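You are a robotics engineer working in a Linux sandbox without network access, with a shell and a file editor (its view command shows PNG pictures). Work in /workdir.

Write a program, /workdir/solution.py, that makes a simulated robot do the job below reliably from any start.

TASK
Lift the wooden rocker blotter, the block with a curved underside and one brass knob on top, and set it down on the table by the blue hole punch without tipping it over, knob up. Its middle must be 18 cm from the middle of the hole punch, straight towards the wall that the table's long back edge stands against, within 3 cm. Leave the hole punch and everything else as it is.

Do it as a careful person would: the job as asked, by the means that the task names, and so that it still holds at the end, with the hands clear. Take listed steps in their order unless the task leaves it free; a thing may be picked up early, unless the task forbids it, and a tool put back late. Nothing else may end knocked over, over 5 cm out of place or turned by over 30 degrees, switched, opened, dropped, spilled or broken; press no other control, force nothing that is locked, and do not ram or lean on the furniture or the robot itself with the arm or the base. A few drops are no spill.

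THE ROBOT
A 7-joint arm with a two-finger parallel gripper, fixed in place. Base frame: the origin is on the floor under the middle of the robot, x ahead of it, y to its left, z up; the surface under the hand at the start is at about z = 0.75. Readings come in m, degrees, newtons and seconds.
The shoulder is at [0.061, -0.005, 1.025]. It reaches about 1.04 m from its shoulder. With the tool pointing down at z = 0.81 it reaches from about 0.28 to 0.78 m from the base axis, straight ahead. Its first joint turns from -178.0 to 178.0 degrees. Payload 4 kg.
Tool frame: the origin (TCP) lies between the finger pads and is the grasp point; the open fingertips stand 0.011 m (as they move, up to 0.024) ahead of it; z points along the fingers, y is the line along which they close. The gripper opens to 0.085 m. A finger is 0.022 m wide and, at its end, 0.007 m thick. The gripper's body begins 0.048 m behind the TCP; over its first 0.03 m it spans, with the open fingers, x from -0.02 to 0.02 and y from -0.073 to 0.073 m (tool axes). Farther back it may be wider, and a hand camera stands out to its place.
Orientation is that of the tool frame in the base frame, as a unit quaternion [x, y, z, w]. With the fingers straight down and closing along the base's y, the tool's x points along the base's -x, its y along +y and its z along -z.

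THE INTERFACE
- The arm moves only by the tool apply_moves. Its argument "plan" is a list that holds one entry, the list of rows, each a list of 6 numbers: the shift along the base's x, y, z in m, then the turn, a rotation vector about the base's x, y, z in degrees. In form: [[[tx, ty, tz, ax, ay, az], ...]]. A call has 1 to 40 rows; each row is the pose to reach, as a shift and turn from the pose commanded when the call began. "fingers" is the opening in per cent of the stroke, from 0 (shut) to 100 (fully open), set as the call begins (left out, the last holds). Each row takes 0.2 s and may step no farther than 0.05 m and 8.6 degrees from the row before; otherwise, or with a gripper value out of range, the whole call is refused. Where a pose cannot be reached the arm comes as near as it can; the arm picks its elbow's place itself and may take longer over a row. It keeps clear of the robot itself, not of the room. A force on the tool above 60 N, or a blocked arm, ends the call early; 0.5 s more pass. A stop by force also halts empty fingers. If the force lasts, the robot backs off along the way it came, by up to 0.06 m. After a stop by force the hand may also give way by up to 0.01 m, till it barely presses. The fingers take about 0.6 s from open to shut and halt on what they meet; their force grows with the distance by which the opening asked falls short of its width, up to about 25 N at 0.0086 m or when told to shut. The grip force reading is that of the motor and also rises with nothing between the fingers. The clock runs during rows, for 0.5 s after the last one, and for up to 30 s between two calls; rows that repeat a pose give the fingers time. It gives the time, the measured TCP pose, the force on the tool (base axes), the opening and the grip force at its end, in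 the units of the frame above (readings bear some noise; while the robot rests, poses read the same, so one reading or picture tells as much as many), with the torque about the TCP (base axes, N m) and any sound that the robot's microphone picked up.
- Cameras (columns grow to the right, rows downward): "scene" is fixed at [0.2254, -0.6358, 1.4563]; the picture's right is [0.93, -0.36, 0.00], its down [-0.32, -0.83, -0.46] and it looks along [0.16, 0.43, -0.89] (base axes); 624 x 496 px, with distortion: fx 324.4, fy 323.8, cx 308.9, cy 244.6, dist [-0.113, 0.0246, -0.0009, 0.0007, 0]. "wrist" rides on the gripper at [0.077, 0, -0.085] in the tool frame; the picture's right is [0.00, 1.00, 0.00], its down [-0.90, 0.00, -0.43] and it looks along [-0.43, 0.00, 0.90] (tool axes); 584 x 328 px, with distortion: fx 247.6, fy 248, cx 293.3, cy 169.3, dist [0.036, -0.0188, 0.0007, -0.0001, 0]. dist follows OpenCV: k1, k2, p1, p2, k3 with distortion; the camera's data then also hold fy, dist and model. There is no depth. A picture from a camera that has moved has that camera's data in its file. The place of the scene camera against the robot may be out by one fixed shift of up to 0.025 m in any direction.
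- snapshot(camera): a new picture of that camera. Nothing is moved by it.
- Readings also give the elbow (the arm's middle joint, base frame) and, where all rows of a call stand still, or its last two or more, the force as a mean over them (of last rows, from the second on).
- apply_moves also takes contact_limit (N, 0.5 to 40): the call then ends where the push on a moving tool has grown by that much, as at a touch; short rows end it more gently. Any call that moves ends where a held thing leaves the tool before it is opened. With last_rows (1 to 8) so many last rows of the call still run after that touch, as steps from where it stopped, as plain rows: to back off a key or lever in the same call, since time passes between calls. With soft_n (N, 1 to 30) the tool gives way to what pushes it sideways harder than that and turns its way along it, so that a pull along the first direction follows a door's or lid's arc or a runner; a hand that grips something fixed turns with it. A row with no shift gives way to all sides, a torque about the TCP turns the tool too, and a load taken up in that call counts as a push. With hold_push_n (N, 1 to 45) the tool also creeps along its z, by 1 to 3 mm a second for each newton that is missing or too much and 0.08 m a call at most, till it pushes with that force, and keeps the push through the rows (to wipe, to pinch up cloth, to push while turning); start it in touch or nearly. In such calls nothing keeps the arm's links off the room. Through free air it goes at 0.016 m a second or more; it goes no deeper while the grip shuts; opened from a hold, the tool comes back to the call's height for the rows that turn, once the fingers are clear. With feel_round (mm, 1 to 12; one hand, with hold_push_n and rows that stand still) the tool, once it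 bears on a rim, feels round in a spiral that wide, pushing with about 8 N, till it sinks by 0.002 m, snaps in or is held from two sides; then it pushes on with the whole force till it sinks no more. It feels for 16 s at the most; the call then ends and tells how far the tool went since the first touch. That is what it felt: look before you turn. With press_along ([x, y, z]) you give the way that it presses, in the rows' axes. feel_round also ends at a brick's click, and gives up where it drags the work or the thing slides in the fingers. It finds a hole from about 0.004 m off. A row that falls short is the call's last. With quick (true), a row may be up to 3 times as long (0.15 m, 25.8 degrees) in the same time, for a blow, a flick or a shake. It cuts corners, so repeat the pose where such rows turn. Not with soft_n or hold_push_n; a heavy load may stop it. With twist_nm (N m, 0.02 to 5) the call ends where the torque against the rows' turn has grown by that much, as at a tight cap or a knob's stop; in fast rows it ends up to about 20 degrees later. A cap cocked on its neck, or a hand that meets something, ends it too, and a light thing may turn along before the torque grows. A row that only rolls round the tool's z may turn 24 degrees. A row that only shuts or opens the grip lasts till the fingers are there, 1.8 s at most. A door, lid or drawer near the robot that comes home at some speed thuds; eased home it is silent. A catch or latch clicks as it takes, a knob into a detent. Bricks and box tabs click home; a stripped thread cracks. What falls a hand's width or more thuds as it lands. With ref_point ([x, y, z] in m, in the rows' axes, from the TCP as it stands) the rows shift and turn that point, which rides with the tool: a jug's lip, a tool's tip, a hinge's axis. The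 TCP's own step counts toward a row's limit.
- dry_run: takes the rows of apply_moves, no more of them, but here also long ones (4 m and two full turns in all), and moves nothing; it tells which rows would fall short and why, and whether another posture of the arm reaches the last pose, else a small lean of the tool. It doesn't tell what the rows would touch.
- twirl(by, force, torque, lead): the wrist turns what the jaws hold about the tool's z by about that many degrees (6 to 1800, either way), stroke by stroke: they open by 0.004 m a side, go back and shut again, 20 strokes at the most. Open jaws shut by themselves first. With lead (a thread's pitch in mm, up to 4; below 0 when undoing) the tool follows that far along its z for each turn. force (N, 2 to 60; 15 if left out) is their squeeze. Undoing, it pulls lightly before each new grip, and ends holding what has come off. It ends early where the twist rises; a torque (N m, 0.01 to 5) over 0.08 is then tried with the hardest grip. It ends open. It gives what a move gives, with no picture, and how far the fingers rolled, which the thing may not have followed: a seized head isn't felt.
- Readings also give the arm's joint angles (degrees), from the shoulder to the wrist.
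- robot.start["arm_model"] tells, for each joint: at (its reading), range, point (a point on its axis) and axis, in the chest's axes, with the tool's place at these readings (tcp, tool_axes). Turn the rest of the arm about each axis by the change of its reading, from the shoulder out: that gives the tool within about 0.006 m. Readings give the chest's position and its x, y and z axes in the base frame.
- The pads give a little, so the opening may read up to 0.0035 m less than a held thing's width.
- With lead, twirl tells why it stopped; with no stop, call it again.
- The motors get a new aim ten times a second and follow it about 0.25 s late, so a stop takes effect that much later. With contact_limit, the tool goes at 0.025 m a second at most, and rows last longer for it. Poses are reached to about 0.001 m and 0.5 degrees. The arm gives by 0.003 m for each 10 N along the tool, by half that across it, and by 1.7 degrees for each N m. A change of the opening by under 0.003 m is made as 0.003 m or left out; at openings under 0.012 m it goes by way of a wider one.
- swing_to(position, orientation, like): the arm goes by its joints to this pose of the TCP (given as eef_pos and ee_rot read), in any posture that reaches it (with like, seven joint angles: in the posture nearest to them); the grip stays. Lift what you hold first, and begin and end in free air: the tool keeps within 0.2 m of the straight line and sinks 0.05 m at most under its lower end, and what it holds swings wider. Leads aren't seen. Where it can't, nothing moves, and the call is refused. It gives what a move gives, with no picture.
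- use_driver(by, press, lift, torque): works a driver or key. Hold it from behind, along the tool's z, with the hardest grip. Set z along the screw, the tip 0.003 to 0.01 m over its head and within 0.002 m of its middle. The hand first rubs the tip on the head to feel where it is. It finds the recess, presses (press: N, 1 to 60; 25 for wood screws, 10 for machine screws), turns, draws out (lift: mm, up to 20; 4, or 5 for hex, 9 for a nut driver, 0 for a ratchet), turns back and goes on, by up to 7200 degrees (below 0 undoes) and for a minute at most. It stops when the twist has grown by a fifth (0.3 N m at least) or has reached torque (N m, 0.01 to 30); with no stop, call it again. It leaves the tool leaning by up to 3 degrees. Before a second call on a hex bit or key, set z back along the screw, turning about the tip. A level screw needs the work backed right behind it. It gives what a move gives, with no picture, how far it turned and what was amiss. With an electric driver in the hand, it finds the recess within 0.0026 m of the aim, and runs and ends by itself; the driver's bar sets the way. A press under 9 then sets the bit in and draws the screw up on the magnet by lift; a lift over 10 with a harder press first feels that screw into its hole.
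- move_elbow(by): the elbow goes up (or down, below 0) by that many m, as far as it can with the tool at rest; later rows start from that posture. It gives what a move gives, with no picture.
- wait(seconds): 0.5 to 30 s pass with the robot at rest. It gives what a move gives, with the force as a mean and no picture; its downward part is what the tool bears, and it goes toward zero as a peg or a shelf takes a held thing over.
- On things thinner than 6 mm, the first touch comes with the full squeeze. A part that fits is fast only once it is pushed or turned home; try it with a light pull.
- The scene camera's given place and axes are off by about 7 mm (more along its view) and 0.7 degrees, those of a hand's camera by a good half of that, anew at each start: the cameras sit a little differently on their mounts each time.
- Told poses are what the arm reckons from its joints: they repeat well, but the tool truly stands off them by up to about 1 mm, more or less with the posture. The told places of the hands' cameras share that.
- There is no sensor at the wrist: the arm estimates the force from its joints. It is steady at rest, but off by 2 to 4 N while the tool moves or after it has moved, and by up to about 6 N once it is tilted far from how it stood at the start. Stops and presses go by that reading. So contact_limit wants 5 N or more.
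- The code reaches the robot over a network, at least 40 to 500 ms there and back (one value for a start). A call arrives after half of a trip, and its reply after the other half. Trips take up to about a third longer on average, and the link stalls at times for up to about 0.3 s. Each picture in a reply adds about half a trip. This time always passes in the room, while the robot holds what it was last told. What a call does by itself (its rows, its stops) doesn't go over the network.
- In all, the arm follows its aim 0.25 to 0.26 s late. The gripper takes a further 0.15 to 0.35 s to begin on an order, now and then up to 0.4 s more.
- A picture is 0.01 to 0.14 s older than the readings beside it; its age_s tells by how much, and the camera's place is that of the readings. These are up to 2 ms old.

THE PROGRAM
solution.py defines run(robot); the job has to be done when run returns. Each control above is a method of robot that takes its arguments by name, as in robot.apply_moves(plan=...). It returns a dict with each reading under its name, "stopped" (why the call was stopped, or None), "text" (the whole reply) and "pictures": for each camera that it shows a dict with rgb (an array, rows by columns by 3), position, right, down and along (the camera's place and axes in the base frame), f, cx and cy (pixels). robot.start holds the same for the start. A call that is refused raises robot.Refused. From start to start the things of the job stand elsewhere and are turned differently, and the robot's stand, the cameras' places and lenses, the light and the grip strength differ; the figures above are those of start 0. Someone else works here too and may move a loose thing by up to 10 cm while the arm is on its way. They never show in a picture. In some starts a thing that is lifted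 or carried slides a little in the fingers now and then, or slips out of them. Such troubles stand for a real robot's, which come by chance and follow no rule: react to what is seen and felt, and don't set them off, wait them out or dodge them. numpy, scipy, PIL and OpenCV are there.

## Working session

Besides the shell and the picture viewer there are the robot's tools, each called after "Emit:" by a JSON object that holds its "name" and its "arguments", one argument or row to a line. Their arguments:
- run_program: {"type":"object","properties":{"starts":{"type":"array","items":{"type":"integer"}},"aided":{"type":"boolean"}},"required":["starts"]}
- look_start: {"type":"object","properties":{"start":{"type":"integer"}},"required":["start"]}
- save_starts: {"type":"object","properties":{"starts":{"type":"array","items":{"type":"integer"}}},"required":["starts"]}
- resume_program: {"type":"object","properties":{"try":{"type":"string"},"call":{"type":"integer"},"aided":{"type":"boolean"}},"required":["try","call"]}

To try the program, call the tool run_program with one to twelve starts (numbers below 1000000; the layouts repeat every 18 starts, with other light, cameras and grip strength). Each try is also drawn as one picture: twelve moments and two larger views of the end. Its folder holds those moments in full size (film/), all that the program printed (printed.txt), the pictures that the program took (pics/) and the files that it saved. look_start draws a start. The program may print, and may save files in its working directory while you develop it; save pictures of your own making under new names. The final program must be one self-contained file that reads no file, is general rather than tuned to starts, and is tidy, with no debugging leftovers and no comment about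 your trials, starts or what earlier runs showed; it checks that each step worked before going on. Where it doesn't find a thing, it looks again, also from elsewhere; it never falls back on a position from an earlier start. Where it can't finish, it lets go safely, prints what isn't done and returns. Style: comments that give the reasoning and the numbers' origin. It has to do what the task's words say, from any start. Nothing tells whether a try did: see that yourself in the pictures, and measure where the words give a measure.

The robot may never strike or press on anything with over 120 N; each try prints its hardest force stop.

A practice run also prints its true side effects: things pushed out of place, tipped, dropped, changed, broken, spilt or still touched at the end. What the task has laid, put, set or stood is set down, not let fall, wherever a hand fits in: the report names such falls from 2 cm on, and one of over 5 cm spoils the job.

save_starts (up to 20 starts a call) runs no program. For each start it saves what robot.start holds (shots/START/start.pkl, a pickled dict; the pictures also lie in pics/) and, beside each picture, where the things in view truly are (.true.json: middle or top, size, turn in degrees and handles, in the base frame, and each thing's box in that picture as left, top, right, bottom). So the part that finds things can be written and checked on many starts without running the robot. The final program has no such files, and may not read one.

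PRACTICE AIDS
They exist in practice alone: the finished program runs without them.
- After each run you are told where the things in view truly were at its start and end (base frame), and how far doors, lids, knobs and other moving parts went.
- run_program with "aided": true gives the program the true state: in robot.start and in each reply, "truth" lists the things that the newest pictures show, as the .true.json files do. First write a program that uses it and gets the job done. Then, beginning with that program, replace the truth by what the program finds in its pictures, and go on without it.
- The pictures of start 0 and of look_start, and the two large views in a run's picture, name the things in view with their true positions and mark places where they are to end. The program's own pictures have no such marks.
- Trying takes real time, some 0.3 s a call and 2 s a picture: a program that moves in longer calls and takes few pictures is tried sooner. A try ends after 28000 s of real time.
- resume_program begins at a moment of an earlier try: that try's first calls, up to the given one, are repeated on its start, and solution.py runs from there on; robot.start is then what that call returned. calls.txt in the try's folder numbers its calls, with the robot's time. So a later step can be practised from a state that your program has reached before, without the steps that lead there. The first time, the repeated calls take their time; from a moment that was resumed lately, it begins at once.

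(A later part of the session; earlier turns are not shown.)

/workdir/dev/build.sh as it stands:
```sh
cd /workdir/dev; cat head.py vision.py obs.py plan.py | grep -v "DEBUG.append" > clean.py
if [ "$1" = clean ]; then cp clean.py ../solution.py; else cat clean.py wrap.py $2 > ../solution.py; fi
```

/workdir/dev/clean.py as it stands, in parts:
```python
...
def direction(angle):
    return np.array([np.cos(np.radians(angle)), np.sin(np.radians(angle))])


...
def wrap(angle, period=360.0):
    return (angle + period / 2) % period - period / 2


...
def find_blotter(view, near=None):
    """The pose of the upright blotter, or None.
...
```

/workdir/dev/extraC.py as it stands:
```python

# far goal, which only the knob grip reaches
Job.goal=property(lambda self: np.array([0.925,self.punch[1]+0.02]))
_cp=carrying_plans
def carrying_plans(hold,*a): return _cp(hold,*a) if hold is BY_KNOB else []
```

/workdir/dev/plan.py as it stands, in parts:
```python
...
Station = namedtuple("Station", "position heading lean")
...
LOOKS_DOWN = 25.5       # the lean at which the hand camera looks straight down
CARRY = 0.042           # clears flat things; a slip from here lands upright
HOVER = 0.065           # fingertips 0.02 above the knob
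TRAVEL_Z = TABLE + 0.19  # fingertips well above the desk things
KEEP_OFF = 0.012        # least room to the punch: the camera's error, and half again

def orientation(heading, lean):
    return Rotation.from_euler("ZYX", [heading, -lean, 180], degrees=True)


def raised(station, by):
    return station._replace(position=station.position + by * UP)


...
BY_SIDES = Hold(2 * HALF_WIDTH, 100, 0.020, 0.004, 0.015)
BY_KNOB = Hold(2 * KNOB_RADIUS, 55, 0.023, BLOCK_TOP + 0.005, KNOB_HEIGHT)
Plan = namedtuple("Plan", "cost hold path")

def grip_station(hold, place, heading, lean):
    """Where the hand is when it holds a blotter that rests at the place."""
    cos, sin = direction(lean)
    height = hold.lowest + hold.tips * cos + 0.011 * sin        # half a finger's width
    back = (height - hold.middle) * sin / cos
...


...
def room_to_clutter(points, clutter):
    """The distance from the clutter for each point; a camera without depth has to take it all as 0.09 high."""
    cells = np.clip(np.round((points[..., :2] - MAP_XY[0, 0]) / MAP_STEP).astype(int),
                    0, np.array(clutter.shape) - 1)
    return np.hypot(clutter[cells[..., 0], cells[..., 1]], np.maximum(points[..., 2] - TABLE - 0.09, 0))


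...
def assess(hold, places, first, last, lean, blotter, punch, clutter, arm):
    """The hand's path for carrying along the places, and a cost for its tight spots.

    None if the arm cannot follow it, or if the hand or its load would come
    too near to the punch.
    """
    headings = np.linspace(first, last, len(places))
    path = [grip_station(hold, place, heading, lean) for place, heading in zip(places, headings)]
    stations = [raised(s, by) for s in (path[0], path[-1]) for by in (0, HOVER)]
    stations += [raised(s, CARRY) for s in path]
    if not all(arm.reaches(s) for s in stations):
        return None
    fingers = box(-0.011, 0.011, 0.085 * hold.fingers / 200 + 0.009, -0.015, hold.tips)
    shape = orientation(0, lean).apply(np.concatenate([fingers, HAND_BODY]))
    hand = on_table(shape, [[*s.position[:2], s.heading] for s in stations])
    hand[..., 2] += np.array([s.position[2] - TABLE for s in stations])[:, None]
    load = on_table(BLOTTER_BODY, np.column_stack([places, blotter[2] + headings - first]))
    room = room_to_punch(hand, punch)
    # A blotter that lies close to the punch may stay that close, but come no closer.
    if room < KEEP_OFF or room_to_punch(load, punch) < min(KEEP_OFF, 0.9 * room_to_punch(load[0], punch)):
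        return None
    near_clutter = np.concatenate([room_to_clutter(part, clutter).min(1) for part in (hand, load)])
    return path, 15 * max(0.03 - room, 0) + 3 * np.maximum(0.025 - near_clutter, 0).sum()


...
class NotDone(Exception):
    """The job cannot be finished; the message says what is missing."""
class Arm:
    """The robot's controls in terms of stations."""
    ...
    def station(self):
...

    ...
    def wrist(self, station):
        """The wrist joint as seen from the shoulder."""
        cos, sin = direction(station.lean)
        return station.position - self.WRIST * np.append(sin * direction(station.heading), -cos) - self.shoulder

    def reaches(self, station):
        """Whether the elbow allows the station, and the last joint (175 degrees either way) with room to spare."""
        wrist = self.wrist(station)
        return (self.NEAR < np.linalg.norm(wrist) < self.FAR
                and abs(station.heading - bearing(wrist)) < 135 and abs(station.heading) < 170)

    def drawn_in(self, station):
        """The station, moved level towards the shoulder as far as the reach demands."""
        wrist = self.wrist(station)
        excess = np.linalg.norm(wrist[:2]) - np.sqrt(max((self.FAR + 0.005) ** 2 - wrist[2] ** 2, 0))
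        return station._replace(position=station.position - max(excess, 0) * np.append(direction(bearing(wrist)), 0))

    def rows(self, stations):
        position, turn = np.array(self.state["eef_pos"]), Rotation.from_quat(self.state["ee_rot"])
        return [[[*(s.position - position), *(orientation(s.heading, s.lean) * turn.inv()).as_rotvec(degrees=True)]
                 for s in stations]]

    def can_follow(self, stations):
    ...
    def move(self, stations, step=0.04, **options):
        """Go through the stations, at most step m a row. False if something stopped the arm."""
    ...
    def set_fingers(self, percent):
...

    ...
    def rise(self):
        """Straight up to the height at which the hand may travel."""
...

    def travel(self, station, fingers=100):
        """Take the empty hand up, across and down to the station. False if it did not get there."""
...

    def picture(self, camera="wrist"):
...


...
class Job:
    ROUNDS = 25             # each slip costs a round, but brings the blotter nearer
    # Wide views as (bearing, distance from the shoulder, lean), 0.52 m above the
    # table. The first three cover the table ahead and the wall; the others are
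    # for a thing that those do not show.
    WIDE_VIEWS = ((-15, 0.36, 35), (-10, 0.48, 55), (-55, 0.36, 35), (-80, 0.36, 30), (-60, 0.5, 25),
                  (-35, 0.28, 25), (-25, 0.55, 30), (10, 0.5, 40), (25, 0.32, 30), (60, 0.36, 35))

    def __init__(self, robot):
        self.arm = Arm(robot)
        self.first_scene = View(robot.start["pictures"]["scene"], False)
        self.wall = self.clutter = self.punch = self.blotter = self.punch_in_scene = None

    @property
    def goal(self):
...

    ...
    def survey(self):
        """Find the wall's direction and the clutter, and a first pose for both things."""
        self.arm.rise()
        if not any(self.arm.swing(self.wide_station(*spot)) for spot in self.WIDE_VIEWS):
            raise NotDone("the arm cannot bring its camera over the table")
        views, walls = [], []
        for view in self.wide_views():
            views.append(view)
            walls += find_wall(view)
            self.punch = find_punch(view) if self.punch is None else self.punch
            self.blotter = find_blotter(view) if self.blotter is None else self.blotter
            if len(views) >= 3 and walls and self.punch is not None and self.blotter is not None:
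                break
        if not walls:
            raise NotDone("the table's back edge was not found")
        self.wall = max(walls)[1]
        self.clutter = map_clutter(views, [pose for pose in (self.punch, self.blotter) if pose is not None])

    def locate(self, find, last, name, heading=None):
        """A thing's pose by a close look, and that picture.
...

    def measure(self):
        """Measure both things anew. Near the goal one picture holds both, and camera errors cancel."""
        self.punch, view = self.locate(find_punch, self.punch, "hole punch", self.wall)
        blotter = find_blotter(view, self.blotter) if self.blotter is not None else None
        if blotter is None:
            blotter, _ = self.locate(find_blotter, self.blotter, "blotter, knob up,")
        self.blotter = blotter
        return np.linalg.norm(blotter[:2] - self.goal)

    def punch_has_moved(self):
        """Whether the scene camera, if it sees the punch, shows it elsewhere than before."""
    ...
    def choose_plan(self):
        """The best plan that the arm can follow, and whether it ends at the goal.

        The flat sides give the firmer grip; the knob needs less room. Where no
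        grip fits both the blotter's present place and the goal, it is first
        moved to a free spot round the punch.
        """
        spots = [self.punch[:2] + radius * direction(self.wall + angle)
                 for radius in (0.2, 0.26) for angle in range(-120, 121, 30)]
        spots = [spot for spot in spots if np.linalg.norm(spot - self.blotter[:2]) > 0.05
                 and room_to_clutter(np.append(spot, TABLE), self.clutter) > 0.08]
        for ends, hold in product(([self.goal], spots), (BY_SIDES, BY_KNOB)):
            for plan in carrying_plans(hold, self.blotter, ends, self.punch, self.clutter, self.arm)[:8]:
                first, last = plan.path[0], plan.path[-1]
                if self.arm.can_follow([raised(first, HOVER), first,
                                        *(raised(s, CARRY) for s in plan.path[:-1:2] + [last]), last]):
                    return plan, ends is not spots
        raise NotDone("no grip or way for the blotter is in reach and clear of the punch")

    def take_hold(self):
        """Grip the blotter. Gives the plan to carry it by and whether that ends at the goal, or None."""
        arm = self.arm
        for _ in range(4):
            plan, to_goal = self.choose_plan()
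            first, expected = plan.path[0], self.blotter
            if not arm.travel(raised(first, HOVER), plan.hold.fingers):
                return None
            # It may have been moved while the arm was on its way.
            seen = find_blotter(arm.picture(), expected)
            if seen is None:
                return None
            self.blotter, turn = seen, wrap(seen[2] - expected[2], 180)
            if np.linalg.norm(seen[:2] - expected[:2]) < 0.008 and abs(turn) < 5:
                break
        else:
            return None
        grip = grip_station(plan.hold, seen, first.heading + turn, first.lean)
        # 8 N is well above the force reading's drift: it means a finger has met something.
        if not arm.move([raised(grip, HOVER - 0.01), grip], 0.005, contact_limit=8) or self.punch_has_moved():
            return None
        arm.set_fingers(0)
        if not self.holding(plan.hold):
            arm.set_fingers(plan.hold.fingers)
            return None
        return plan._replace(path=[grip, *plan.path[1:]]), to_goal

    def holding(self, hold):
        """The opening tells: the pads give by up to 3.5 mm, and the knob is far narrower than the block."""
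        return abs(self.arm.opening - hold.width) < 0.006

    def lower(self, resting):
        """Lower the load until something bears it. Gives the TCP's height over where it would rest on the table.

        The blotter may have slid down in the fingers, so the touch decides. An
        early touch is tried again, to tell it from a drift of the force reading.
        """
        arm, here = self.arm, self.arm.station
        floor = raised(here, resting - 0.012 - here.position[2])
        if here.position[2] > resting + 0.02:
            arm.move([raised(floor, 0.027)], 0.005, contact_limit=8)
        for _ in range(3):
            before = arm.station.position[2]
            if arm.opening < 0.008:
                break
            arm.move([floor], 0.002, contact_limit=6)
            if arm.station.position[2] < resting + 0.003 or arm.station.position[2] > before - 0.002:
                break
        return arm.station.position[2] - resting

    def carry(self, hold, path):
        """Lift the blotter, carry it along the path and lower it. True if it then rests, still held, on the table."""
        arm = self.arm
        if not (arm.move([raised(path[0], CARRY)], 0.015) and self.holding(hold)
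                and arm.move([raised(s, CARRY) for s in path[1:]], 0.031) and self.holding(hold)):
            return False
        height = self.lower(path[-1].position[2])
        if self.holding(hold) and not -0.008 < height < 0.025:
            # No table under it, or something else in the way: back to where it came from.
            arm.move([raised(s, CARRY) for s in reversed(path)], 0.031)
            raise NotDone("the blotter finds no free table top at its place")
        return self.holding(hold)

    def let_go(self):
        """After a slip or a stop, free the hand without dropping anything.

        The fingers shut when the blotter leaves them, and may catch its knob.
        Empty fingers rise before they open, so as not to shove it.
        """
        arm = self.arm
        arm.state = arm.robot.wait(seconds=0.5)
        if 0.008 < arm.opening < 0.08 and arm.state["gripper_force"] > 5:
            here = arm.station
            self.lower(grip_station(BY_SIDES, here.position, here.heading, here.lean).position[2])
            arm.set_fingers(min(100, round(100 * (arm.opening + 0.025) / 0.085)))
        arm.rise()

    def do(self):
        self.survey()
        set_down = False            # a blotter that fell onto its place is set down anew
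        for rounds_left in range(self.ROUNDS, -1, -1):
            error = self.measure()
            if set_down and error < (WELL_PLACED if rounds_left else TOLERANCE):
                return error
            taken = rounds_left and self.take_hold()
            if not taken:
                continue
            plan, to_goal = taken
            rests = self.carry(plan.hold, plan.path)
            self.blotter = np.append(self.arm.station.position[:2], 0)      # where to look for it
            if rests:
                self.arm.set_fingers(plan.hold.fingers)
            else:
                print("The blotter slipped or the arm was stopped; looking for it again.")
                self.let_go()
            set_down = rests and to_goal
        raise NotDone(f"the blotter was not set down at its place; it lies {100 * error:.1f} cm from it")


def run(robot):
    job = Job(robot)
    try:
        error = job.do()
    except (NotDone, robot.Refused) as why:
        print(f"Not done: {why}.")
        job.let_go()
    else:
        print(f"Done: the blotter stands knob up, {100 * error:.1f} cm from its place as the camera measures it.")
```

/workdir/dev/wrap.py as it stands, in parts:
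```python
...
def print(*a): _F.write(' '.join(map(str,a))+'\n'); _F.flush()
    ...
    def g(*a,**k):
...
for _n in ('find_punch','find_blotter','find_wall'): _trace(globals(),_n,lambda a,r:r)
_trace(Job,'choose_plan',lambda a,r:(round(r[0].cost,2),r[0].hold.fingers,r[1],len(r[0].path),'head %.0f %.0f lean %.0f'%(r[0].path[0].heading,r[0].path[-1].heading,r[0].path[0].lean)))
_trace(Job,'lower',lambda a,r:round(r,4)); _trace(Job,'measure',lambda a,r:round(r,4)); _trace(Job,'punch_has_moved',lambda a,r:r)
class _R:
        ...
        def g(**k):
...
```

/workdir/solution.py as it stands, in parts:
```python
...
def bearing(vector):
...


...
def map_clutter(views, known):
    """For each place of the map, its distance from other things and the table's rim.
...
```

View /workdir/dev/m0.png

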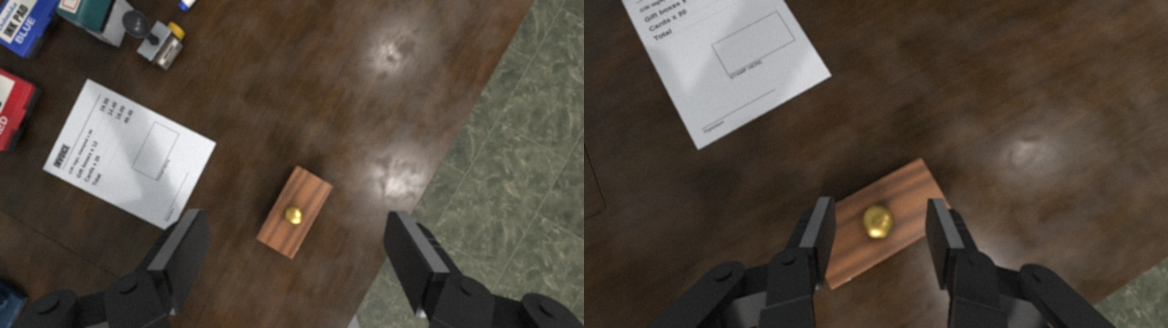

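```bash
cd /workdir/dev; python3 - <<'E'
s=open('plan.py').read()
def rep(a,b):
    global s
    assert s.count(a)==1,a
    s=s.replace(a,b)
i=s.index("    def take_hold(self):"); j=s.index("    def holding(self")
s=s[:i]+'''    def take_hold(self):
        """Grip the blotter. Gives the plan to carry it by, or None if the grip failed."""
        arm = self.arm
        for _ in range(4):
            plan = self.choose_plan()
            hover, expected = raised(plan.path[0], HOVER), self.blotter
            if not arm.travel(hover, plan.hold.fingers):
                return None
            # It may have been moved while the arm was on its way, so look once more:
            # from here, or from above if that shows nothing.
            from_here = find_blotter(arm.picture(), expected)
            self.blotter = self.locate_blotter() if from_here is None else from_here
            turn = wrap(self.blotter[2] - expected[2], 180)
            if np.linalg.norm(self.blotter[:2] - expected[:2]) < 0.008 and abs(turn) < 5:
                break
        else:
            return None
        if from_here is None and not arm.travel(hover, plan.hold.fingers):
            return None
        grip = grip_station(plan.hold, self.blotter, hover.heading + turn, hover.lean)
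        # 8 N is well above the force reading's drift: it means a finger has met something.
        if not arm.move([raised(grip, HOVER - 0.01), grip], 0.005, contact_limit=8):
            return None
        if self.punch_has_moved():
            return None
        arm.set_fingers(0)
        if not self.holding(plan.hold):
            arm.set_fingers(plan.hold.fingers)
            return None
        return plan._replace(path=[grip, *plan.path[1:]])

'''+s[j:]
rep('''    def measure(self):
''','''    def locate_blotter(self):
        return self.locate(find_blotter, self.blotter, "blotter, knob up,")[0]

    def measure(self):
''')
rep('''        if blotter is None:
            blotter, _ = self.locate(find_blotter, self.blotter, "blotter, knob up,")
        self.blotter = blotter
        return np.linalg.norm(blotter[:2] - self.goal)
''','''        self.blotter = self.locate_blotter() if blotter is None else blotter
        return np.linalg.norm(self.blotter[:2] - self.goal)
''')
rep('''"""The best plan that the arm can follow, and whether it ends at the goal.

        The flat sides give the firmer grip; the knob needs less room. Where no
        grip fits both the blotter's present place and the goal, it is first
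        moved to a free spot round the punch.
        """
''','''"""The best plan that the arm can follow.

        The flat sides give the firmer grip; the knob needs less room. A grip
        that has failed twice running gives way to the other. Where no grip fits
        both the blotter's present place and the goal, it is first moved to a
        free spot round the punch.
        """
        holds = (BY_KNOB, BY_SIDES) if self.misses // 2 % 2 else (BY_SIDES, BY_KNOB)
''')
rep("(BY_SIDES, BY_KNOB)):\n            for plan","holds):\n            for plan")
rep("return plan, ends is not spots","return plan._replace(to_goal=ends is not spots)")
rep('Plan = namedtuple("Plan", "cost hold path")','Plan = namedtuple("Plan", "cost hold path to_goal", defaults=[False])')
rep('''self.punch_in_scene = None
''','''self.punch_in_scene = None
        self.misses = 0         # failed grips in a row
''')
rep('''            taken = rounds_left and self.take_hold()
            if not taken:
                continue
            plan, to_goal = taken
''','''            plan = self.take_hold() if rounds_left else None
            self.misses = 0 if plan else self.misses + 1
            if not plan:
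                continue
''')
rep("set_down = rests and to_goal","set_down = rests and plan.to_goal")
open('plan.py','w').write(s)
w=open('wrap.py').read()
w=w.replace("(round(r[0].cost,2),r[0].hold.fingers,r[1],len(r[0].path),'head %.0f %.0f lean %.0f'%(r[0].path[0].heading,r[0].path[-1].heading,r[0].path[0].lean))","(float(round(r.cost,2)),r.hold.fingers,r.to_goal,len(r.path),'head %.0f %.0f lean %.0f'%(r.path[0].heading,r.path[-1].heading,r.path[0].lean))")
open('wrap.py','w').write(w)
E
grep -h "contact_limit': 8} stopped" ../runs/00[678]*/log.txt | cut -c1-60; sh build.sh dev extraC.py
cat > lg.sh <<'E'
for d in "$@"; do echo == $d; grep -E "stopped|slipped|measure|choose_plan|lower|Done|Not done|wait|REFUSED|dry_run|===|fingers': 0|punch_has" $d/log.txt | sed -e 's/ F \[.*J \[[^]]*\]//' -e 's/stopped in row [0-9]*: the/STOP/' -e 's/on the tool changed by as much as was a[a-z]*//' -e 's/ cpu.*//' | cut -c1-150; done
E
```

```text
apply 74.9 [0.2454, -0.6135, 0.817] o 0.0239 44.7 F [0.1, 1.
apply 44.2 [0.4151, -0.4883, 0.8177] o 0.0236 42.6 F [2.8, 1
apply 67.0 [0.3629, -0.4761, 0.8238] o 0.0211 30.5 F [0.5, -
```

Emit:
{"name": "run_program", "arguments": {
  "starts": [10],
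  "aided": true
}}

```text
start 10: the program ran to its end; ended at 66 s after 31 calls; force stops 0; side effects: none; picture: runs/010_start10/film.png
truly, at the start (base frame, m): rocker blotter middle [0.354, -0.527, 0.778], turned -90.0 degrees; table top [0.56, -0.308, 0.75], turned -90.0 degrees; hole punch lever middle [0.69, -0.167, 0.818], turned to -0.0 degrees (shut 0.0, open 32.0); hole punch middle [0.687, -0.167, 0.773], turned -90.0 degrees
truly, at the end (base frame, m): rocker blotter middle [0.926, -0.148, 0.778], turned -91.0 degrees; table top [0.56, -0.308, 0.75], turned -90.0 degrees; hole punch lever middle [0.69, -0.167, 0.818], turned to -0.0 degrees (shut 0.0, open 32.0); hole punch middle [0.687, -0.167, 0.773], turned -90.0 degrees; red ink pad lid middle [0.794, -0.445, 0.764], turned to -0.0 degrees (shut 0.0, open 125.0); hinged ink pad middle [0.795, -0.445, 0.756], turned -86.0 degrees; rosette stamp middle [0.783, 0.141, 0.763], turned -125.0 degrees; star stamp middle [0.743, 0.149, 0.763], turned -70.0 degrees; invoice middle [0.605, -0.475, 0.75], its own corners [[0.496, -0.407, 0.75], [0.504, -0.554, 0.75], [0.714, -0.544, 0.75], [0.706, -0.396, 0.75]], 100% lying open
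truly, parts that move: hole punch lever turns from 0 (shut) to 32 (open) degrees: -0 at the start, -0 to -0 on the way, -0 at the end; red ink pad lid turns from 0 (shut) to 125 (open) degrees: -0 at the start, -0 to -0 on the way, -0 at the end; phrase stamp wheel turns from 0 (shut) to 270 (open) degrees: 0 at the start, 0 to 0 on the way, 0 at the end; pre-inked stamp top slides from 0 (shut) to 8 (open) mm: -0 at the start, -0 to -0 on the way, -0 at the end; seal press die slides from 0 (shut) to 4 (open) mm: -0 at the start, -0 to -0 on the way, -0 at the end; numbering machine knob slides from 0 (shut) to 15 (open) mm: -0 at the start, -0 to -0 on the way, -0 at the end; seal press lever turns from 0 (shut) to 31 (open) degrees: -0 at the start, -0 to -0 on the way, -0 at the end; blue ink pad lid turns from 0 (shut) to 125 (open) degrees: -0 at the start, -0 to -0 on the way, -0 at the end
```

```bash
cd /workdir/runs; sh ../dev/lg.sh 010*
```

```text
== 010_start10
  measure 0.687
  choose_plan (1.09, 55, True, 25, 'head -29 -29 lean 35')
  punch_has_moved False
apply 49.0 [0.3474, -0.5253, 0.8065] o 0.0237 20.7 {'fingers': 0}  [([0.354, -0.528, 0.778], -90.0, 2)]
apply 60.9 [0.9205, -0.1468, 0.8066] o 0.0237 20.8 {'contact_limit': 6} STOP force  [([0.927, -0.149, 0.778], -91.0, 2)]
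  lower 0.0005
  measure 0.0048
Done: the blotter stands knob up, 0.5 cm from its place as the camera measures it.
```

```bash
cd /workdir/dev; cat > extraD.py <<'E'

_ST={}
_tr=Arm.travel
_th=Job.take_hold
def _th2(self):
    if not _ST:
        _ST['x']=1; a=self.arm
        if self.punch[1]<-0.3:      # shove the punch
            s=Station(np.array([*(self.punch[:2]+[0,0.10]),0.778]),0,10)
            a.travel(s,0); a.move([s._replace(position=s.position+[0,-0.085,0])],0.006); a.move([s],0.02); a.rise(); print('=== SHOVED')
        else:                       # lay the blotter on its side
            p=self.choose_plan(); g=p.path[0]; a.travel(raised(g,HOVER)); a.move([g],0.01); a.set_fingers(0); a.move([raised(g,0.08)],0.02)
            d=np.append(direction(g.heading),0)
            a.state=a.robot.apply_moves(plan=[[[0,0,0,*(d*k*7)] for k in range(1,11)]])
            a.state=a.robot.apply_moves(plan=[[[0,0,-0.005*k,0,0,0] for k in range(1,12)]],contact_limit=8)
            a.set_fingers(100)
            n=Rotation.from_quat(a.state['ee_rot']).apply([0,0,-1.])
            a.state=a.robot.apply_moves(plan=[[[*(n*0.02*k+[0,0,0.001*k]),0,0,0] for k in range(1,4)]])
            a.state=a.robot.apply_moves(plan=[[[0,0,0.02*k,*(-d*k*7)] for k in range(1,11)]])
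            print('=== TIPPED')
    return _th(self)
Job.take_hold=_th2
E
sh build.sh dev extraD.py
```

```text
(no output)
```

Emit:
{"name": "run_program", "arguments": {
  "starts": [27,4],
  "aided": true
}}

```text
start 27: the program ran to its end; ended at 129 s after 59 calls; force stops 0; side effects: hole punch was pushed out of place; picture: runs/011_start27/film.png
truly, at the start (base frame, m): rocker blotter middle [0.428, -0.609, 0.778], turned -90.0 degrees; hole punch pins middle [0.506, -0.317, 0.778], slid to -0.0 (shut 0.0, open 0.006)
truly, at the end (base frame, m): rocker blotter middle [0.713, -0.372, 0.778], turned -27.0 degrees; table top [0.56, -0.358, 0.75], turned -90.0 degrees; hole punch lever middle [0.539, -0.379, 0.818], turned to -0.0 degrees (shut 0.0, open 32.0); hole punch middle [0.536, -0.379, 0.773], turned -87.0 degrees; invoice middle [0.605, -0.526, 0.75], its own corners [[0.496, -0.458, 0.75], [0.504, -0.606, 0.75], [0.714, -0.594, 0.75], [0.706, -0.446, 0.75]], 100% lying open; red ink pad lid middle [0.794, -0.495, 0.764], turned to -0.0 degrees (shut 0.0, open 125.0); hinged ink pad middle [0.795, -0.495, 0.756], turned -86.0 degrees; phrase stamp middle [0.63, -0.685, 0.794], turned -95.0 degrees; phrase stamp wheel middle [0.63, -0.689, 0.762], turned to 0.0 degrees (shut 0.0, open 270.0); pre-inked stamp top middle [0.715, -0.685, 0.796], slid to -0.0 (shut 0.0, open 0.008); pre-inked stamp middle [0.715, -0.685, 0.765], turned -82.0 degrees; blue ink pad lid middle [0.829, -0.63, 0.764], turned to -0.0 degrees (shut 0.0, open 125.0); hinged ink pad middle [0.83, -0.63, 0.756], turned -93.0 degrees
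truly, parts that move: hole punch pins slides from 0 (shut) to 6 (open) mm: -0 at the start, -0 to -0 on the way, -0 at the end; hole punch lever turns from 0 (shut) to 32 (open) degrees: -0 at the start, -0 to -0 on the way, -0 at the end; red ink pad lid turns from 0 (shut) to 125 (open) degrees: -0 at the start, -0 to -0 on the way, -0 at the end; phrase stamp wheel turns from 0 (shut) to 270 (open) degrees: 0 at the start, 0 to 0 on the way, 0 at the end; pre-inked stamp top slides from 0 (shut) to 8 (open) mm: -0 at the start, -0 to -0 on the way, -0 at the end; numbering machine knob slides from 0 (shut) to 15 (open) mm: -0 at the start, -0 to -0 on the way, -0 at the end; seal press lever turns from 0 (shut) to 31 (open) degrees: -0 at the start, -0 to -0 on the way, -0 at the end; blue ink pad lid turns from 0 (shut) to 125 (open) degrees: -0 at the start, -0 to -0 on the way, -0 at the end

start 4: the program ran to its end; ended at 87 s after 44 calls; force stops 0; side effects: none; picture: runs/011_start4/film.png
truly, at the start (base frame, m): rocker blotter middle [0.417, -0.489, 0.778], turned -90.0 degrees; table top [0.61, -0.308, 0.75], turned -90.0 degrees; hole punch lever middle [0.49, -0.153, 0.818], turned to -0.0 degrees (shut 0.0, open 32.0)
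truly, at the end (base frame, m): rocker blotter middle [0.668, -0.148, 0.778], turned -91.0 degrees; table top [0.61, -0.308, 0.75], turned -90.0 degrees; hole punch lever middle [0.49, -0.153, 0.818], turned to -0.0 degrees (shut 0.0, open 32.0); hole punch middle [0.486, -0.153, 0.773], turned -90.0 degrees; invoice middle [0.655, -0.475, 0.75], its own corners [[0.546, -0.407, 0.75], [0.554, -0.554, 0.75], [0.764, -0.543, 0.75], [0.756, -0.396, 0.75]], 100% lying open
truly, parts that move: hole punch lever turns from 0 (shut) to 32 (open) degrees: -0 at the start, -0 to -0 on the way, -0 at the end; phrase stamp wheel turns from 0 (shut) to 270 (open) degrees: 0 at the start, 0 to 0 on the way, 0 at the end; red ink pad lid turns from 0 (shut) to 125 (open) degrees: -0 at the start, -0 to -0 on the way, -0 at the end; blue ink pad lid turns from 0 (shut) to 125 (open) degrees: -0 at the start, -0 to -0 on the way, -0 at the end
```

```bash
cd /workdir/runs; sh ../dev/lg.sh 011* | head -70
```

```text
== 011_start27
  measure 0.4102
apply 28.6 [0.5347, -0.2117, 0.941] o 0.0 24.0 {'fingers': 0}  [([0.428, -0.609, 0.778], -90.0, 0)]
=== SHOVED
  choose_plan (0.77, 100, True, 16, 'head -88 -58 lean 10')
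  punch_has_moved False
apply 54.2 [0.4327, -0.6095, 0.7759] o 0.0577 31.2 {'fingers': 0}  [([0.433, -0.609, 0.778], -89.0, 3)]
apply 65.1 [0.7148, -0.3089, 0.7758] o 0.0577 31.1 {'contact_limit': 6} STOP force  [([0.715, -0.309, 0.778], -59.0, 3)]
  lower 0.0002
  measure 0.0697
  choose_plan (0.27, 100, True, 4, 'head -57 -57 lean 15')
  punch_has_moved True
  measure 0.0712
  choose_plan (0.27, 100, True, 4, 'head -57 -27 lean 10')
  punch_has_moved False
apply 113.0 [0.7181, -0.306, 0.7762] o 0.0577 30.6 {'fingers': 0}  [([0.718, -0.306, 0.778], -58.0, 2)]
apply 122.2 [0.7143, -0.373, 0.7762] o 0.0577 31.3 {'contact_limit': 6} STOP force  [([0.715, -0.372, 0.778], -27.0, 3)]
  lower 0.0006
  measure 0.0064
Done: the blotter stands knob up, 0.6 cm from its place as the camera measures it.
== 011_start4
  measure 0.4195
  choose_plan (0.5, 100, True, 16, 'head -89 -89 lean 10')
apply 35.0 [0.4215, -0.4869, 0.7758] o 0.0575 21.1 {'fingers': 0}  [([0.422, -0.489, 0.778], -89.0, 1)]
=== TIPPED
  choose_plan (0.5, 100, True, 16, 'head -89 -89 lean 10')
  choose_plan (0.48, 100, True, 15, 'head -91 -91 lean 10')
  punch_has_moved False
apply 69.3 [0.4771, -0.4868, 0.7757] o 0.0575 20.5 {'fingers': 0}  [([0.477, -0.487, 0.778], -92.0, 1)]
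apply 79.0 [0.6677, -0.1482, 0.7757] o 0.0575 21.1 {'contact_limit': 6} STOP force  [([0.668, -0.148, 0.778], -91.0, 1)]
  lower 0.0001
  measure 0.0049
Done: the blotter stands knob up, 0.5 cm from its place as the camera measures it.
```

```bash
cd /workdir/dev; python3 - <<'E'
s=open('plan.py').read()
def rep(a,b):
    global s
    assert s.count(a)==1,a
    s=s.replace(a,b)
rep("CARRY = 0.042           # clears flat things; a slip from here lands upright\n","CARRY = 0.042           # clears flat things, yet keeps a slip's fall under 0.05\n")
rep('''"""The distance from the clutter for each point; a camera without depth has to take it all as 0.09 high."""''',
'''"""Each point's distance from the clutter. With no depth to go by, all of it counts as 0.09 high."""''')
rep('''        """Whether the elbow allows the station, and the last joint (175 degrees either way) with room to spare."""
''','''        """Whether the elbow allows the station, and the last joint (175 either way) with room to spare."""
''')
rep('''        """Lower the load until something bears it. Gives the TCP's height over where it would rest on the table.

        The blotter may have slid down in the fingers, so the touch decides. An
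        early touch is tried again, to tell it from a drift of the force reading.
        """
''','''        """Lower the load until something bears it. Gives the TCP's height over resting.

        Resting is the TCP's height with the blotter on the table. It may have
        slid down in the fingers, though, so the touch decides. An early touch
        is tried again, to tell it from a drift of the force reading.
        """
''')
rep('''        """Lift the blotter, carry it along the path and lower it. True if it then rests, still held, on the table."""
''','''        """Lift the blotter, carry it along the path and lower it. True if it rests there, still held."""
''')
rep('''        excess = np.linalg.norm(wrist[:2]) - np.sqrt(max((self.FAR + 0.005) ** 2 - wrist[2] ** 2, 0))
        return station._replace(position=station.position - max(excess, 0) * np.append(direction(bearing(wrist)), 0))
''','''        limit = np.sqrt(max((self.FAR + 0.005) ** 2 - wrist[2] ** 2, 0))
        excess = max(np.linalg.norm(wrist[:2]) - limit, 0) * direction(bearing(wrist))
        return station._replace(position=station.position - np.append(excess, 0))
''')
rep('''        position, turn = np.array(self.state["eef_pos"]), Rotation.from_quat(self.state["ee_rot"])
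        return [[[*(s.position - position), *(orientation(s.heading, s.lean) * turn.inv()).as_rotvec(degrees=True)]
                 for s in stations]]
''','''        position, back = np.array(self.state["eef_pos"]), Rotation.from_quat(self.state["ee_rot"]).inv()
        return [[[*(s.position - position), *(orientation(s.heading, s.lean) * back).as_rotvec(degrees=True)]
                 for s in stations]]
''')
rep('''        cos, sin = direction(station.lean)
        return station.position - self.WRIST * np.append(sin * direction(station.heading), -cos) - self.shoulder
''','''        cos, sin = direction(station.lean)
        along_tool = np.append(sin * direction(station.heading), -cos)
        return station.position - self.WRIST * along_tool - self.shoulder
''')
rep("    ROUNDS = 25             # each slip costs a round, but brings the blotter nearer\n","    ROUNDS = 25             # generous, as each slip or failed grip costs a round\n")
rep("        arm.state = arm.robot.wait(seconds=0.5)\n","        arm.state = arm.robot.wait(seconds=0.5)     # the fingers finish closing\n")
rep('''        raise NotDone(f"the blotter was not set down at its place; it lies {100 * error:.1f} cm from it")
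''','''        raise NotDone(f"after {self.ROUNDS} rounds it lies {100 * error:.1f} cm from there")
''')
rep('''        print(f"Not done: {why}.")
        job.let_go()
''','''        job.let_go()
        print(f"Not done: the blotter has not been set down at its place behind the hole punch; {why}.")
''')
rep('''        print(f"Done: the blotter stands knob up, {100 * error:.1f} cm from its place as the camera measures it.")
''','''        print(f"Done: the blotter stands knob up, measured {100 * error:.1f} cm from its place.")
''')
rep('''        self.clutter = map_clutter(views, [pose for pose in (self.punch, self.blotter) if pose is not None])
''','''        self.clutter = map_clutter(views, [p for p in (self.punch, self.blotter) if p is not None])
''')
rep('''            if arm.opening < 0.008:
                break
            arm.move([floor], 0.002''','''            if arm.opening < SHUT:
                break
            arm.move([floor], 0.002''')
rep("if 0.008 < arm.opening < 0.08 and","if SHUT < arm.opening < 0.08 and")
rep('''KEEP_OFF = 0.012 ''','''STROKE = 0.085          # the gripper's full opening
SHUT = 0.008            # an opening far under the knob's width: the hand is empty
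KEEP_OFF = 0.012 ''')
rep("0.085 * hold.fingers / 200","STROKE * hold.fingers / 200")
rep("if SHUT < arm.opening < 0.08 and","if SHUT < arm.opening < STROKE - 0.005 and")
rep("(arm.opening + 0.025) / 0.085","(arm.opening + 0.025) / STROKE")
open('plan.py','w').write(s)
E
sh build.sh clean; awk 'length>110{print FILENAME": "FNR": "length}' ../solution.py; python3 -m pyflakes ../solution.py 2>&1 | head; grep -n -i -E "debug|truth|start [0-9]|open\(|pickle" ../solution.py; sed -n '/^# -* planning/,$p' ../solution.py | sed -n '/^class Job/,$p'
```

```text
python3.13: No module named pyflakes
class Job:
    ROUNDS = 25             # generous, as each slip or failed grip costs a round
    # Wide views as (bearing, distance from the shoulder, lean), 0.52 m above the
    # table. The first three cover the table ahead and the wall; the others are
    # for a thing that those do not show.
    WIDE_VIEWS = ((-15, 0.36, 35), (-10, 0.48, 55), (-55, 0.36, 35), (-80, 0.36, 30), (-60, 0.5, 25),
                  (-35, 0.28, 25), (-25, 0.55, 30), (10, 0.5, 40), (25, 0.32, 30), (60, 0.36, 35))

    def __init__(self, robot):
        self.arm = Arm(robot)
        self.first_scene = View(robot.start["pictures"]["scene"], False)
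        self.wall = self.clutter = self.punch = self.blotter = self.punch_in_scene = None
        self.misses = 0         # failed grips in a row

    @property
    def goal(self):
        return self.punch[:2] + DISTANCE * direction(self.wall)

    def wide_station(self, facing, distance, lean):
        return camera_station(self.arm.shoulder[:2] + distance * direction(facing), 0.52, facing, lean)

    def wide_views(self):
        for spot in self.WIDE_VIEWS:
            if self.arm.travel(self.wide_station(*spot)):
                yield self.arm.picture()

    def survey(self):
        """Find the wall's direction and the clutter, and a first pose for both things."""
        self.arm.rise()
        if not any(self.arm.swing(self.wide_station(*spot)) for spot in self.WIDE_VIEWS):
            raise NotDone("the arm cannot bring its camera over the table")
        views, walls = [], []
        for view in self.wide_views():
            views.append(view)
            walls += find_wall(view)
            self.punch = find_punch(view) if self.punch is None else self.punch
            self.blotter = find_blotter(view) if self.blotter is None else self.blotter
            if len(views) >= 3 and walls and self.punch is not None and self.blotter is not None:
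                break
        if not walls:
            raise NotDone("the table's back edge was not found")
        self.wall = max(walls)[1]
        self.clutter = map_clutter(views, [p for p in (self.punch, self.blotter) if p is not None])

    def locate(self, find, last, name, heading=None):
        """A thing's pose by a close look, and that picture.

        The look goes to where the thing was last seen, then to wherever a wide
        view shows it. It is repeated from aside, since glare may hide an edge.
        """
        for guess in chain([last], map(find, self.wide_views())):
            if guess is None:
                continue
            facing = bearing(guess[:2] - self.arm.shoulder[:2]) if heading is None else heading
            for ahead, aside in ((0.06, 0.0), (-0.04, 0.1), (-0.04, -0.1)):
                place = guess[:2] + ahead * direction(facing) + aside * direction(facing + 90)
                if self.arm.travel(self.arm.drawn_in(camera_station(place, 0.37, facing))):
                    view = self.arm.picture()
                    pose = find(view, guess)
                    if pose is not None:
                        return pose, view
        raise NotDone(f"the {name} was not found")

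    def locate_blotter(self):
        return self.locate(find_blotter, self.blotter, "blotter, knob up,")[0]

    def measure(self):
        """Measure both things anew. Near the goal one picture holds both, and camera errors cancel."""
        self.punch, view = self.locate(find_punch, self.punch, "hole punch", self.wall)
        blotter = find_blotter(view, self.blotter) if self.blotter is not None else None
        self.blotter = self.locate_blotter() if blotter is None else blotter
        return np.linalg.norm(self.blotter[:2] - self.goal)

    def punch_has_moved(self):
        """Whether the scene camera, if it sees the punch, shows it elsewhere than before."""
        if self.punch_in_scene is None:
            at_first = find_punch(self.first_scene, self.punch)
            self.punch_in_scene = self.punch if at_first is None else at_first
        before, now = self.punch_in_scene, find_punch(self.arm.picture("scene"), self.punch)
        if now is None:
            return False
        self.punch_in_scene = now
        return np.linalg.norm(now[:2] - before[:2]) > 0.02

    def choose_plan(self):
        """The best plan that the arm can follow.

        The flat sides give the firmer grip; the knob needs less room. A grip
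        that has failed twice running gives way to the other. Where no grip fits
        both the blotter's present place and the goal, it is first moved to a
        free spot round the punch.
        """
        holds = (BY_KNOB, BY_SIDES) if self.misses // 2 % 2 else (BY_SIDES, BY_KNOB)
        spots = [self.punch[:2] + radius * direction(self.wall + angle)
                 for radius in (0.2, 0.26) for angle in range(-120, 121, 30)]
        spots = [spot for spot in spots if np.linalg.norm(spot - self.blotter[:2]) > 0.05
                 and room_to_clutter(np.append(spot, TABLE), self.clutter) > 0.08]
        for ends, hold in product(([self.goal], spots), holds):
            for plan in carrying_plans(hold, self.blotter, ends, self.punch, self.clutter, self.arm)[:8]:
                first, last = plan.path[0], plan.path[-1]
                if self.arm.can_follow([raised(first, HOVER), first,
                                        *(raised(s, CARRY) for s in plan.path[:-1:2] + [last]), last]):
                    return plan._replace(to_goal=ends is not spots)
        raise NotDone("no grip or way for the blotter is in reach and clear of the punch")

    def take_hold(self):
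        """Grip the blotter. Gives the plan to carry it by, or None if the grip failed."""
        arm = self.arm
        for _ in range(4):
            plan = self.choose_plan()
            hover, expected = raised(plan.path[0], HOVER), self.blotter
            if not arm.travel(hover, plan.hold.fingers):
                return None
            # It may have been moved while the arm was on its way, so look once more:
            # from here, or from above if that shows nothing.
            from_here = find_blotter(arm.picture(), expected)
            self.blotter = self.locate_blotter() if from_here is None else from_here
            turn = wrap(self.blotter[2] - expected[2], 180)
            if np.linalg.norm(self.blotter[:2] - expected[:2]) < 0.008 and abs(turn) < 5:
                break
        else:
            return None
        if from_here is None and not arm.travel(hover, plan.hold.fingers):
            return None
        grip = grip_station(plan.hold, self.blotter, hover.heading + turn, hover.lean)
        # 8 N is well above the force reading's drift: it means a finger has met something.
        if not arm.move([raised(grip, HOVER - 0.01), grip], 0.005, contact_limit=8):
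            return None
        if self.punch_has_moved():
            return None
        arm.set_fingers(0)
        if not self.holding(plan.hold):
            arm.set_fingers(plan.hold.fingers)
            return None
        return plan._replace(path=[grip, *plan.path[1:]])

    def holding(self, hold):
        """The opening tells: the pads give by up to 3.5 mm, and the knob is far narrower than the block."""
        return abs(self.arm.opening - hold.width) < 0.006

    def lower(self, resting):
        """Lower the load until something bears it. Gives the TCP's height over resting.

        Resting is the TCP's height with the blotter on the table. It may have
        slid down in the fingers, though, so the touch decides. An early touch
        is tried again, to tell it from a drift of the force reading.
        """
        arm, here = self.arm, self.arm.station
        floor = raised(here, resting - 0.012 - here.position[2])
        if here.position[2] > resting + 0.02:
            arm.move([raised(floor, 0.027)], 0.005, contact_limit=8)
        for _ in range(3):
            before = arm.station.position[2]
            if arm.opening < SHUT:
                break
            arm.move([floor], 0.002, contact_limit=6)
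            if arm.station.position[2] < resting + 0.003 or arm.station.position[2] > before - 0.002:
                break
        return arm.station.position[2] - resting

    def carry(self, hold, path):
        """Lift the blotter, carry it along the path and lower it. True if it rests there, still held."""
        arm = self.arm
        if not (arm.move([raised(path[0], CARRY)], 0.015) and self.holding(hold)
                and arm.move([raised(s, CARRY) for s in path[1:]], 0.031) and self.holding(hold)):
            return False
        height = self.lower(path[-1].position[2])
        if self.holding(hold) and not -0.008 < height < 0.025:
            # No table under it, or something else in the way: back to where it came from.
            arm.move([raised(s, CARRY) for s in reversed(path)], 0.031)
            raise NotDone("the blotter finds no free table top at its place")
        return self.holding(hold)

    def let_go(self):
        """After a slip or a stop, free the hand without dropping anything.

        The fingers shut when the blotter leaves them, and may catch its knob.
        Empty fingers rise before they open, so as not to shove it.
        """
        arm = self.arm
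        arm.state = arm.robot.wait(seconds=0.5)     # the fingers finish closing
        if SHUT < arm.opening < STROKE - 0.005 and arm.state["gripper_force"] > 5:
            here = arm.station
            self.lower(grip_station(BY_SIDES, here.position, here.heading, here.lean).position[2])
            arm.set_fingers(min(100, round(100 * (arm.opening + 0.025) / STROKE)))
        arm.rise()

    def do(self):
        self.survey()
        set_down = False            # a blotter that fell onto its place is set down anew
        for rounds_left in range(self.ROUNDS, -1, -1):
            error = self.measure()
            if set_down and error < (WELL_PLACED if rounds_left else TOLERANCE):
                return error
            plan = self.take_hold() if rounds_left else None
            self.misses = 0 if plan else self.misses + 1
            if not plan:
                continue
            rests = self.carry(plan.hold, plan.path)
            self.blotter = np.append(self.arm.station.position[:2], 0)      # where to look for it
            if rests:
                self.arm.set_fingers(plan.hold.fingers)
            else:
                print("The blotter slipped or the arm was stopped; looking for it again.")
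                self.let_go()
            set_down = rests and plan.to_goal
        raise NotDone(f"after {self.ROUNDS} rounds it lies {100 * error:.1f} cm from there")


def run(robot):
    job = Job(robot)
    try:
        error = job.do()
    except (NotDone, robot.Refused) as why:
        job.let_go()
        print(f"Not done: the blotter has not been set down at its place behind the hole punch; {why}.")
    else:
        print(f"Done: the blotter stands knob up, measured {100 * error:.1f} cm from its place.")
```

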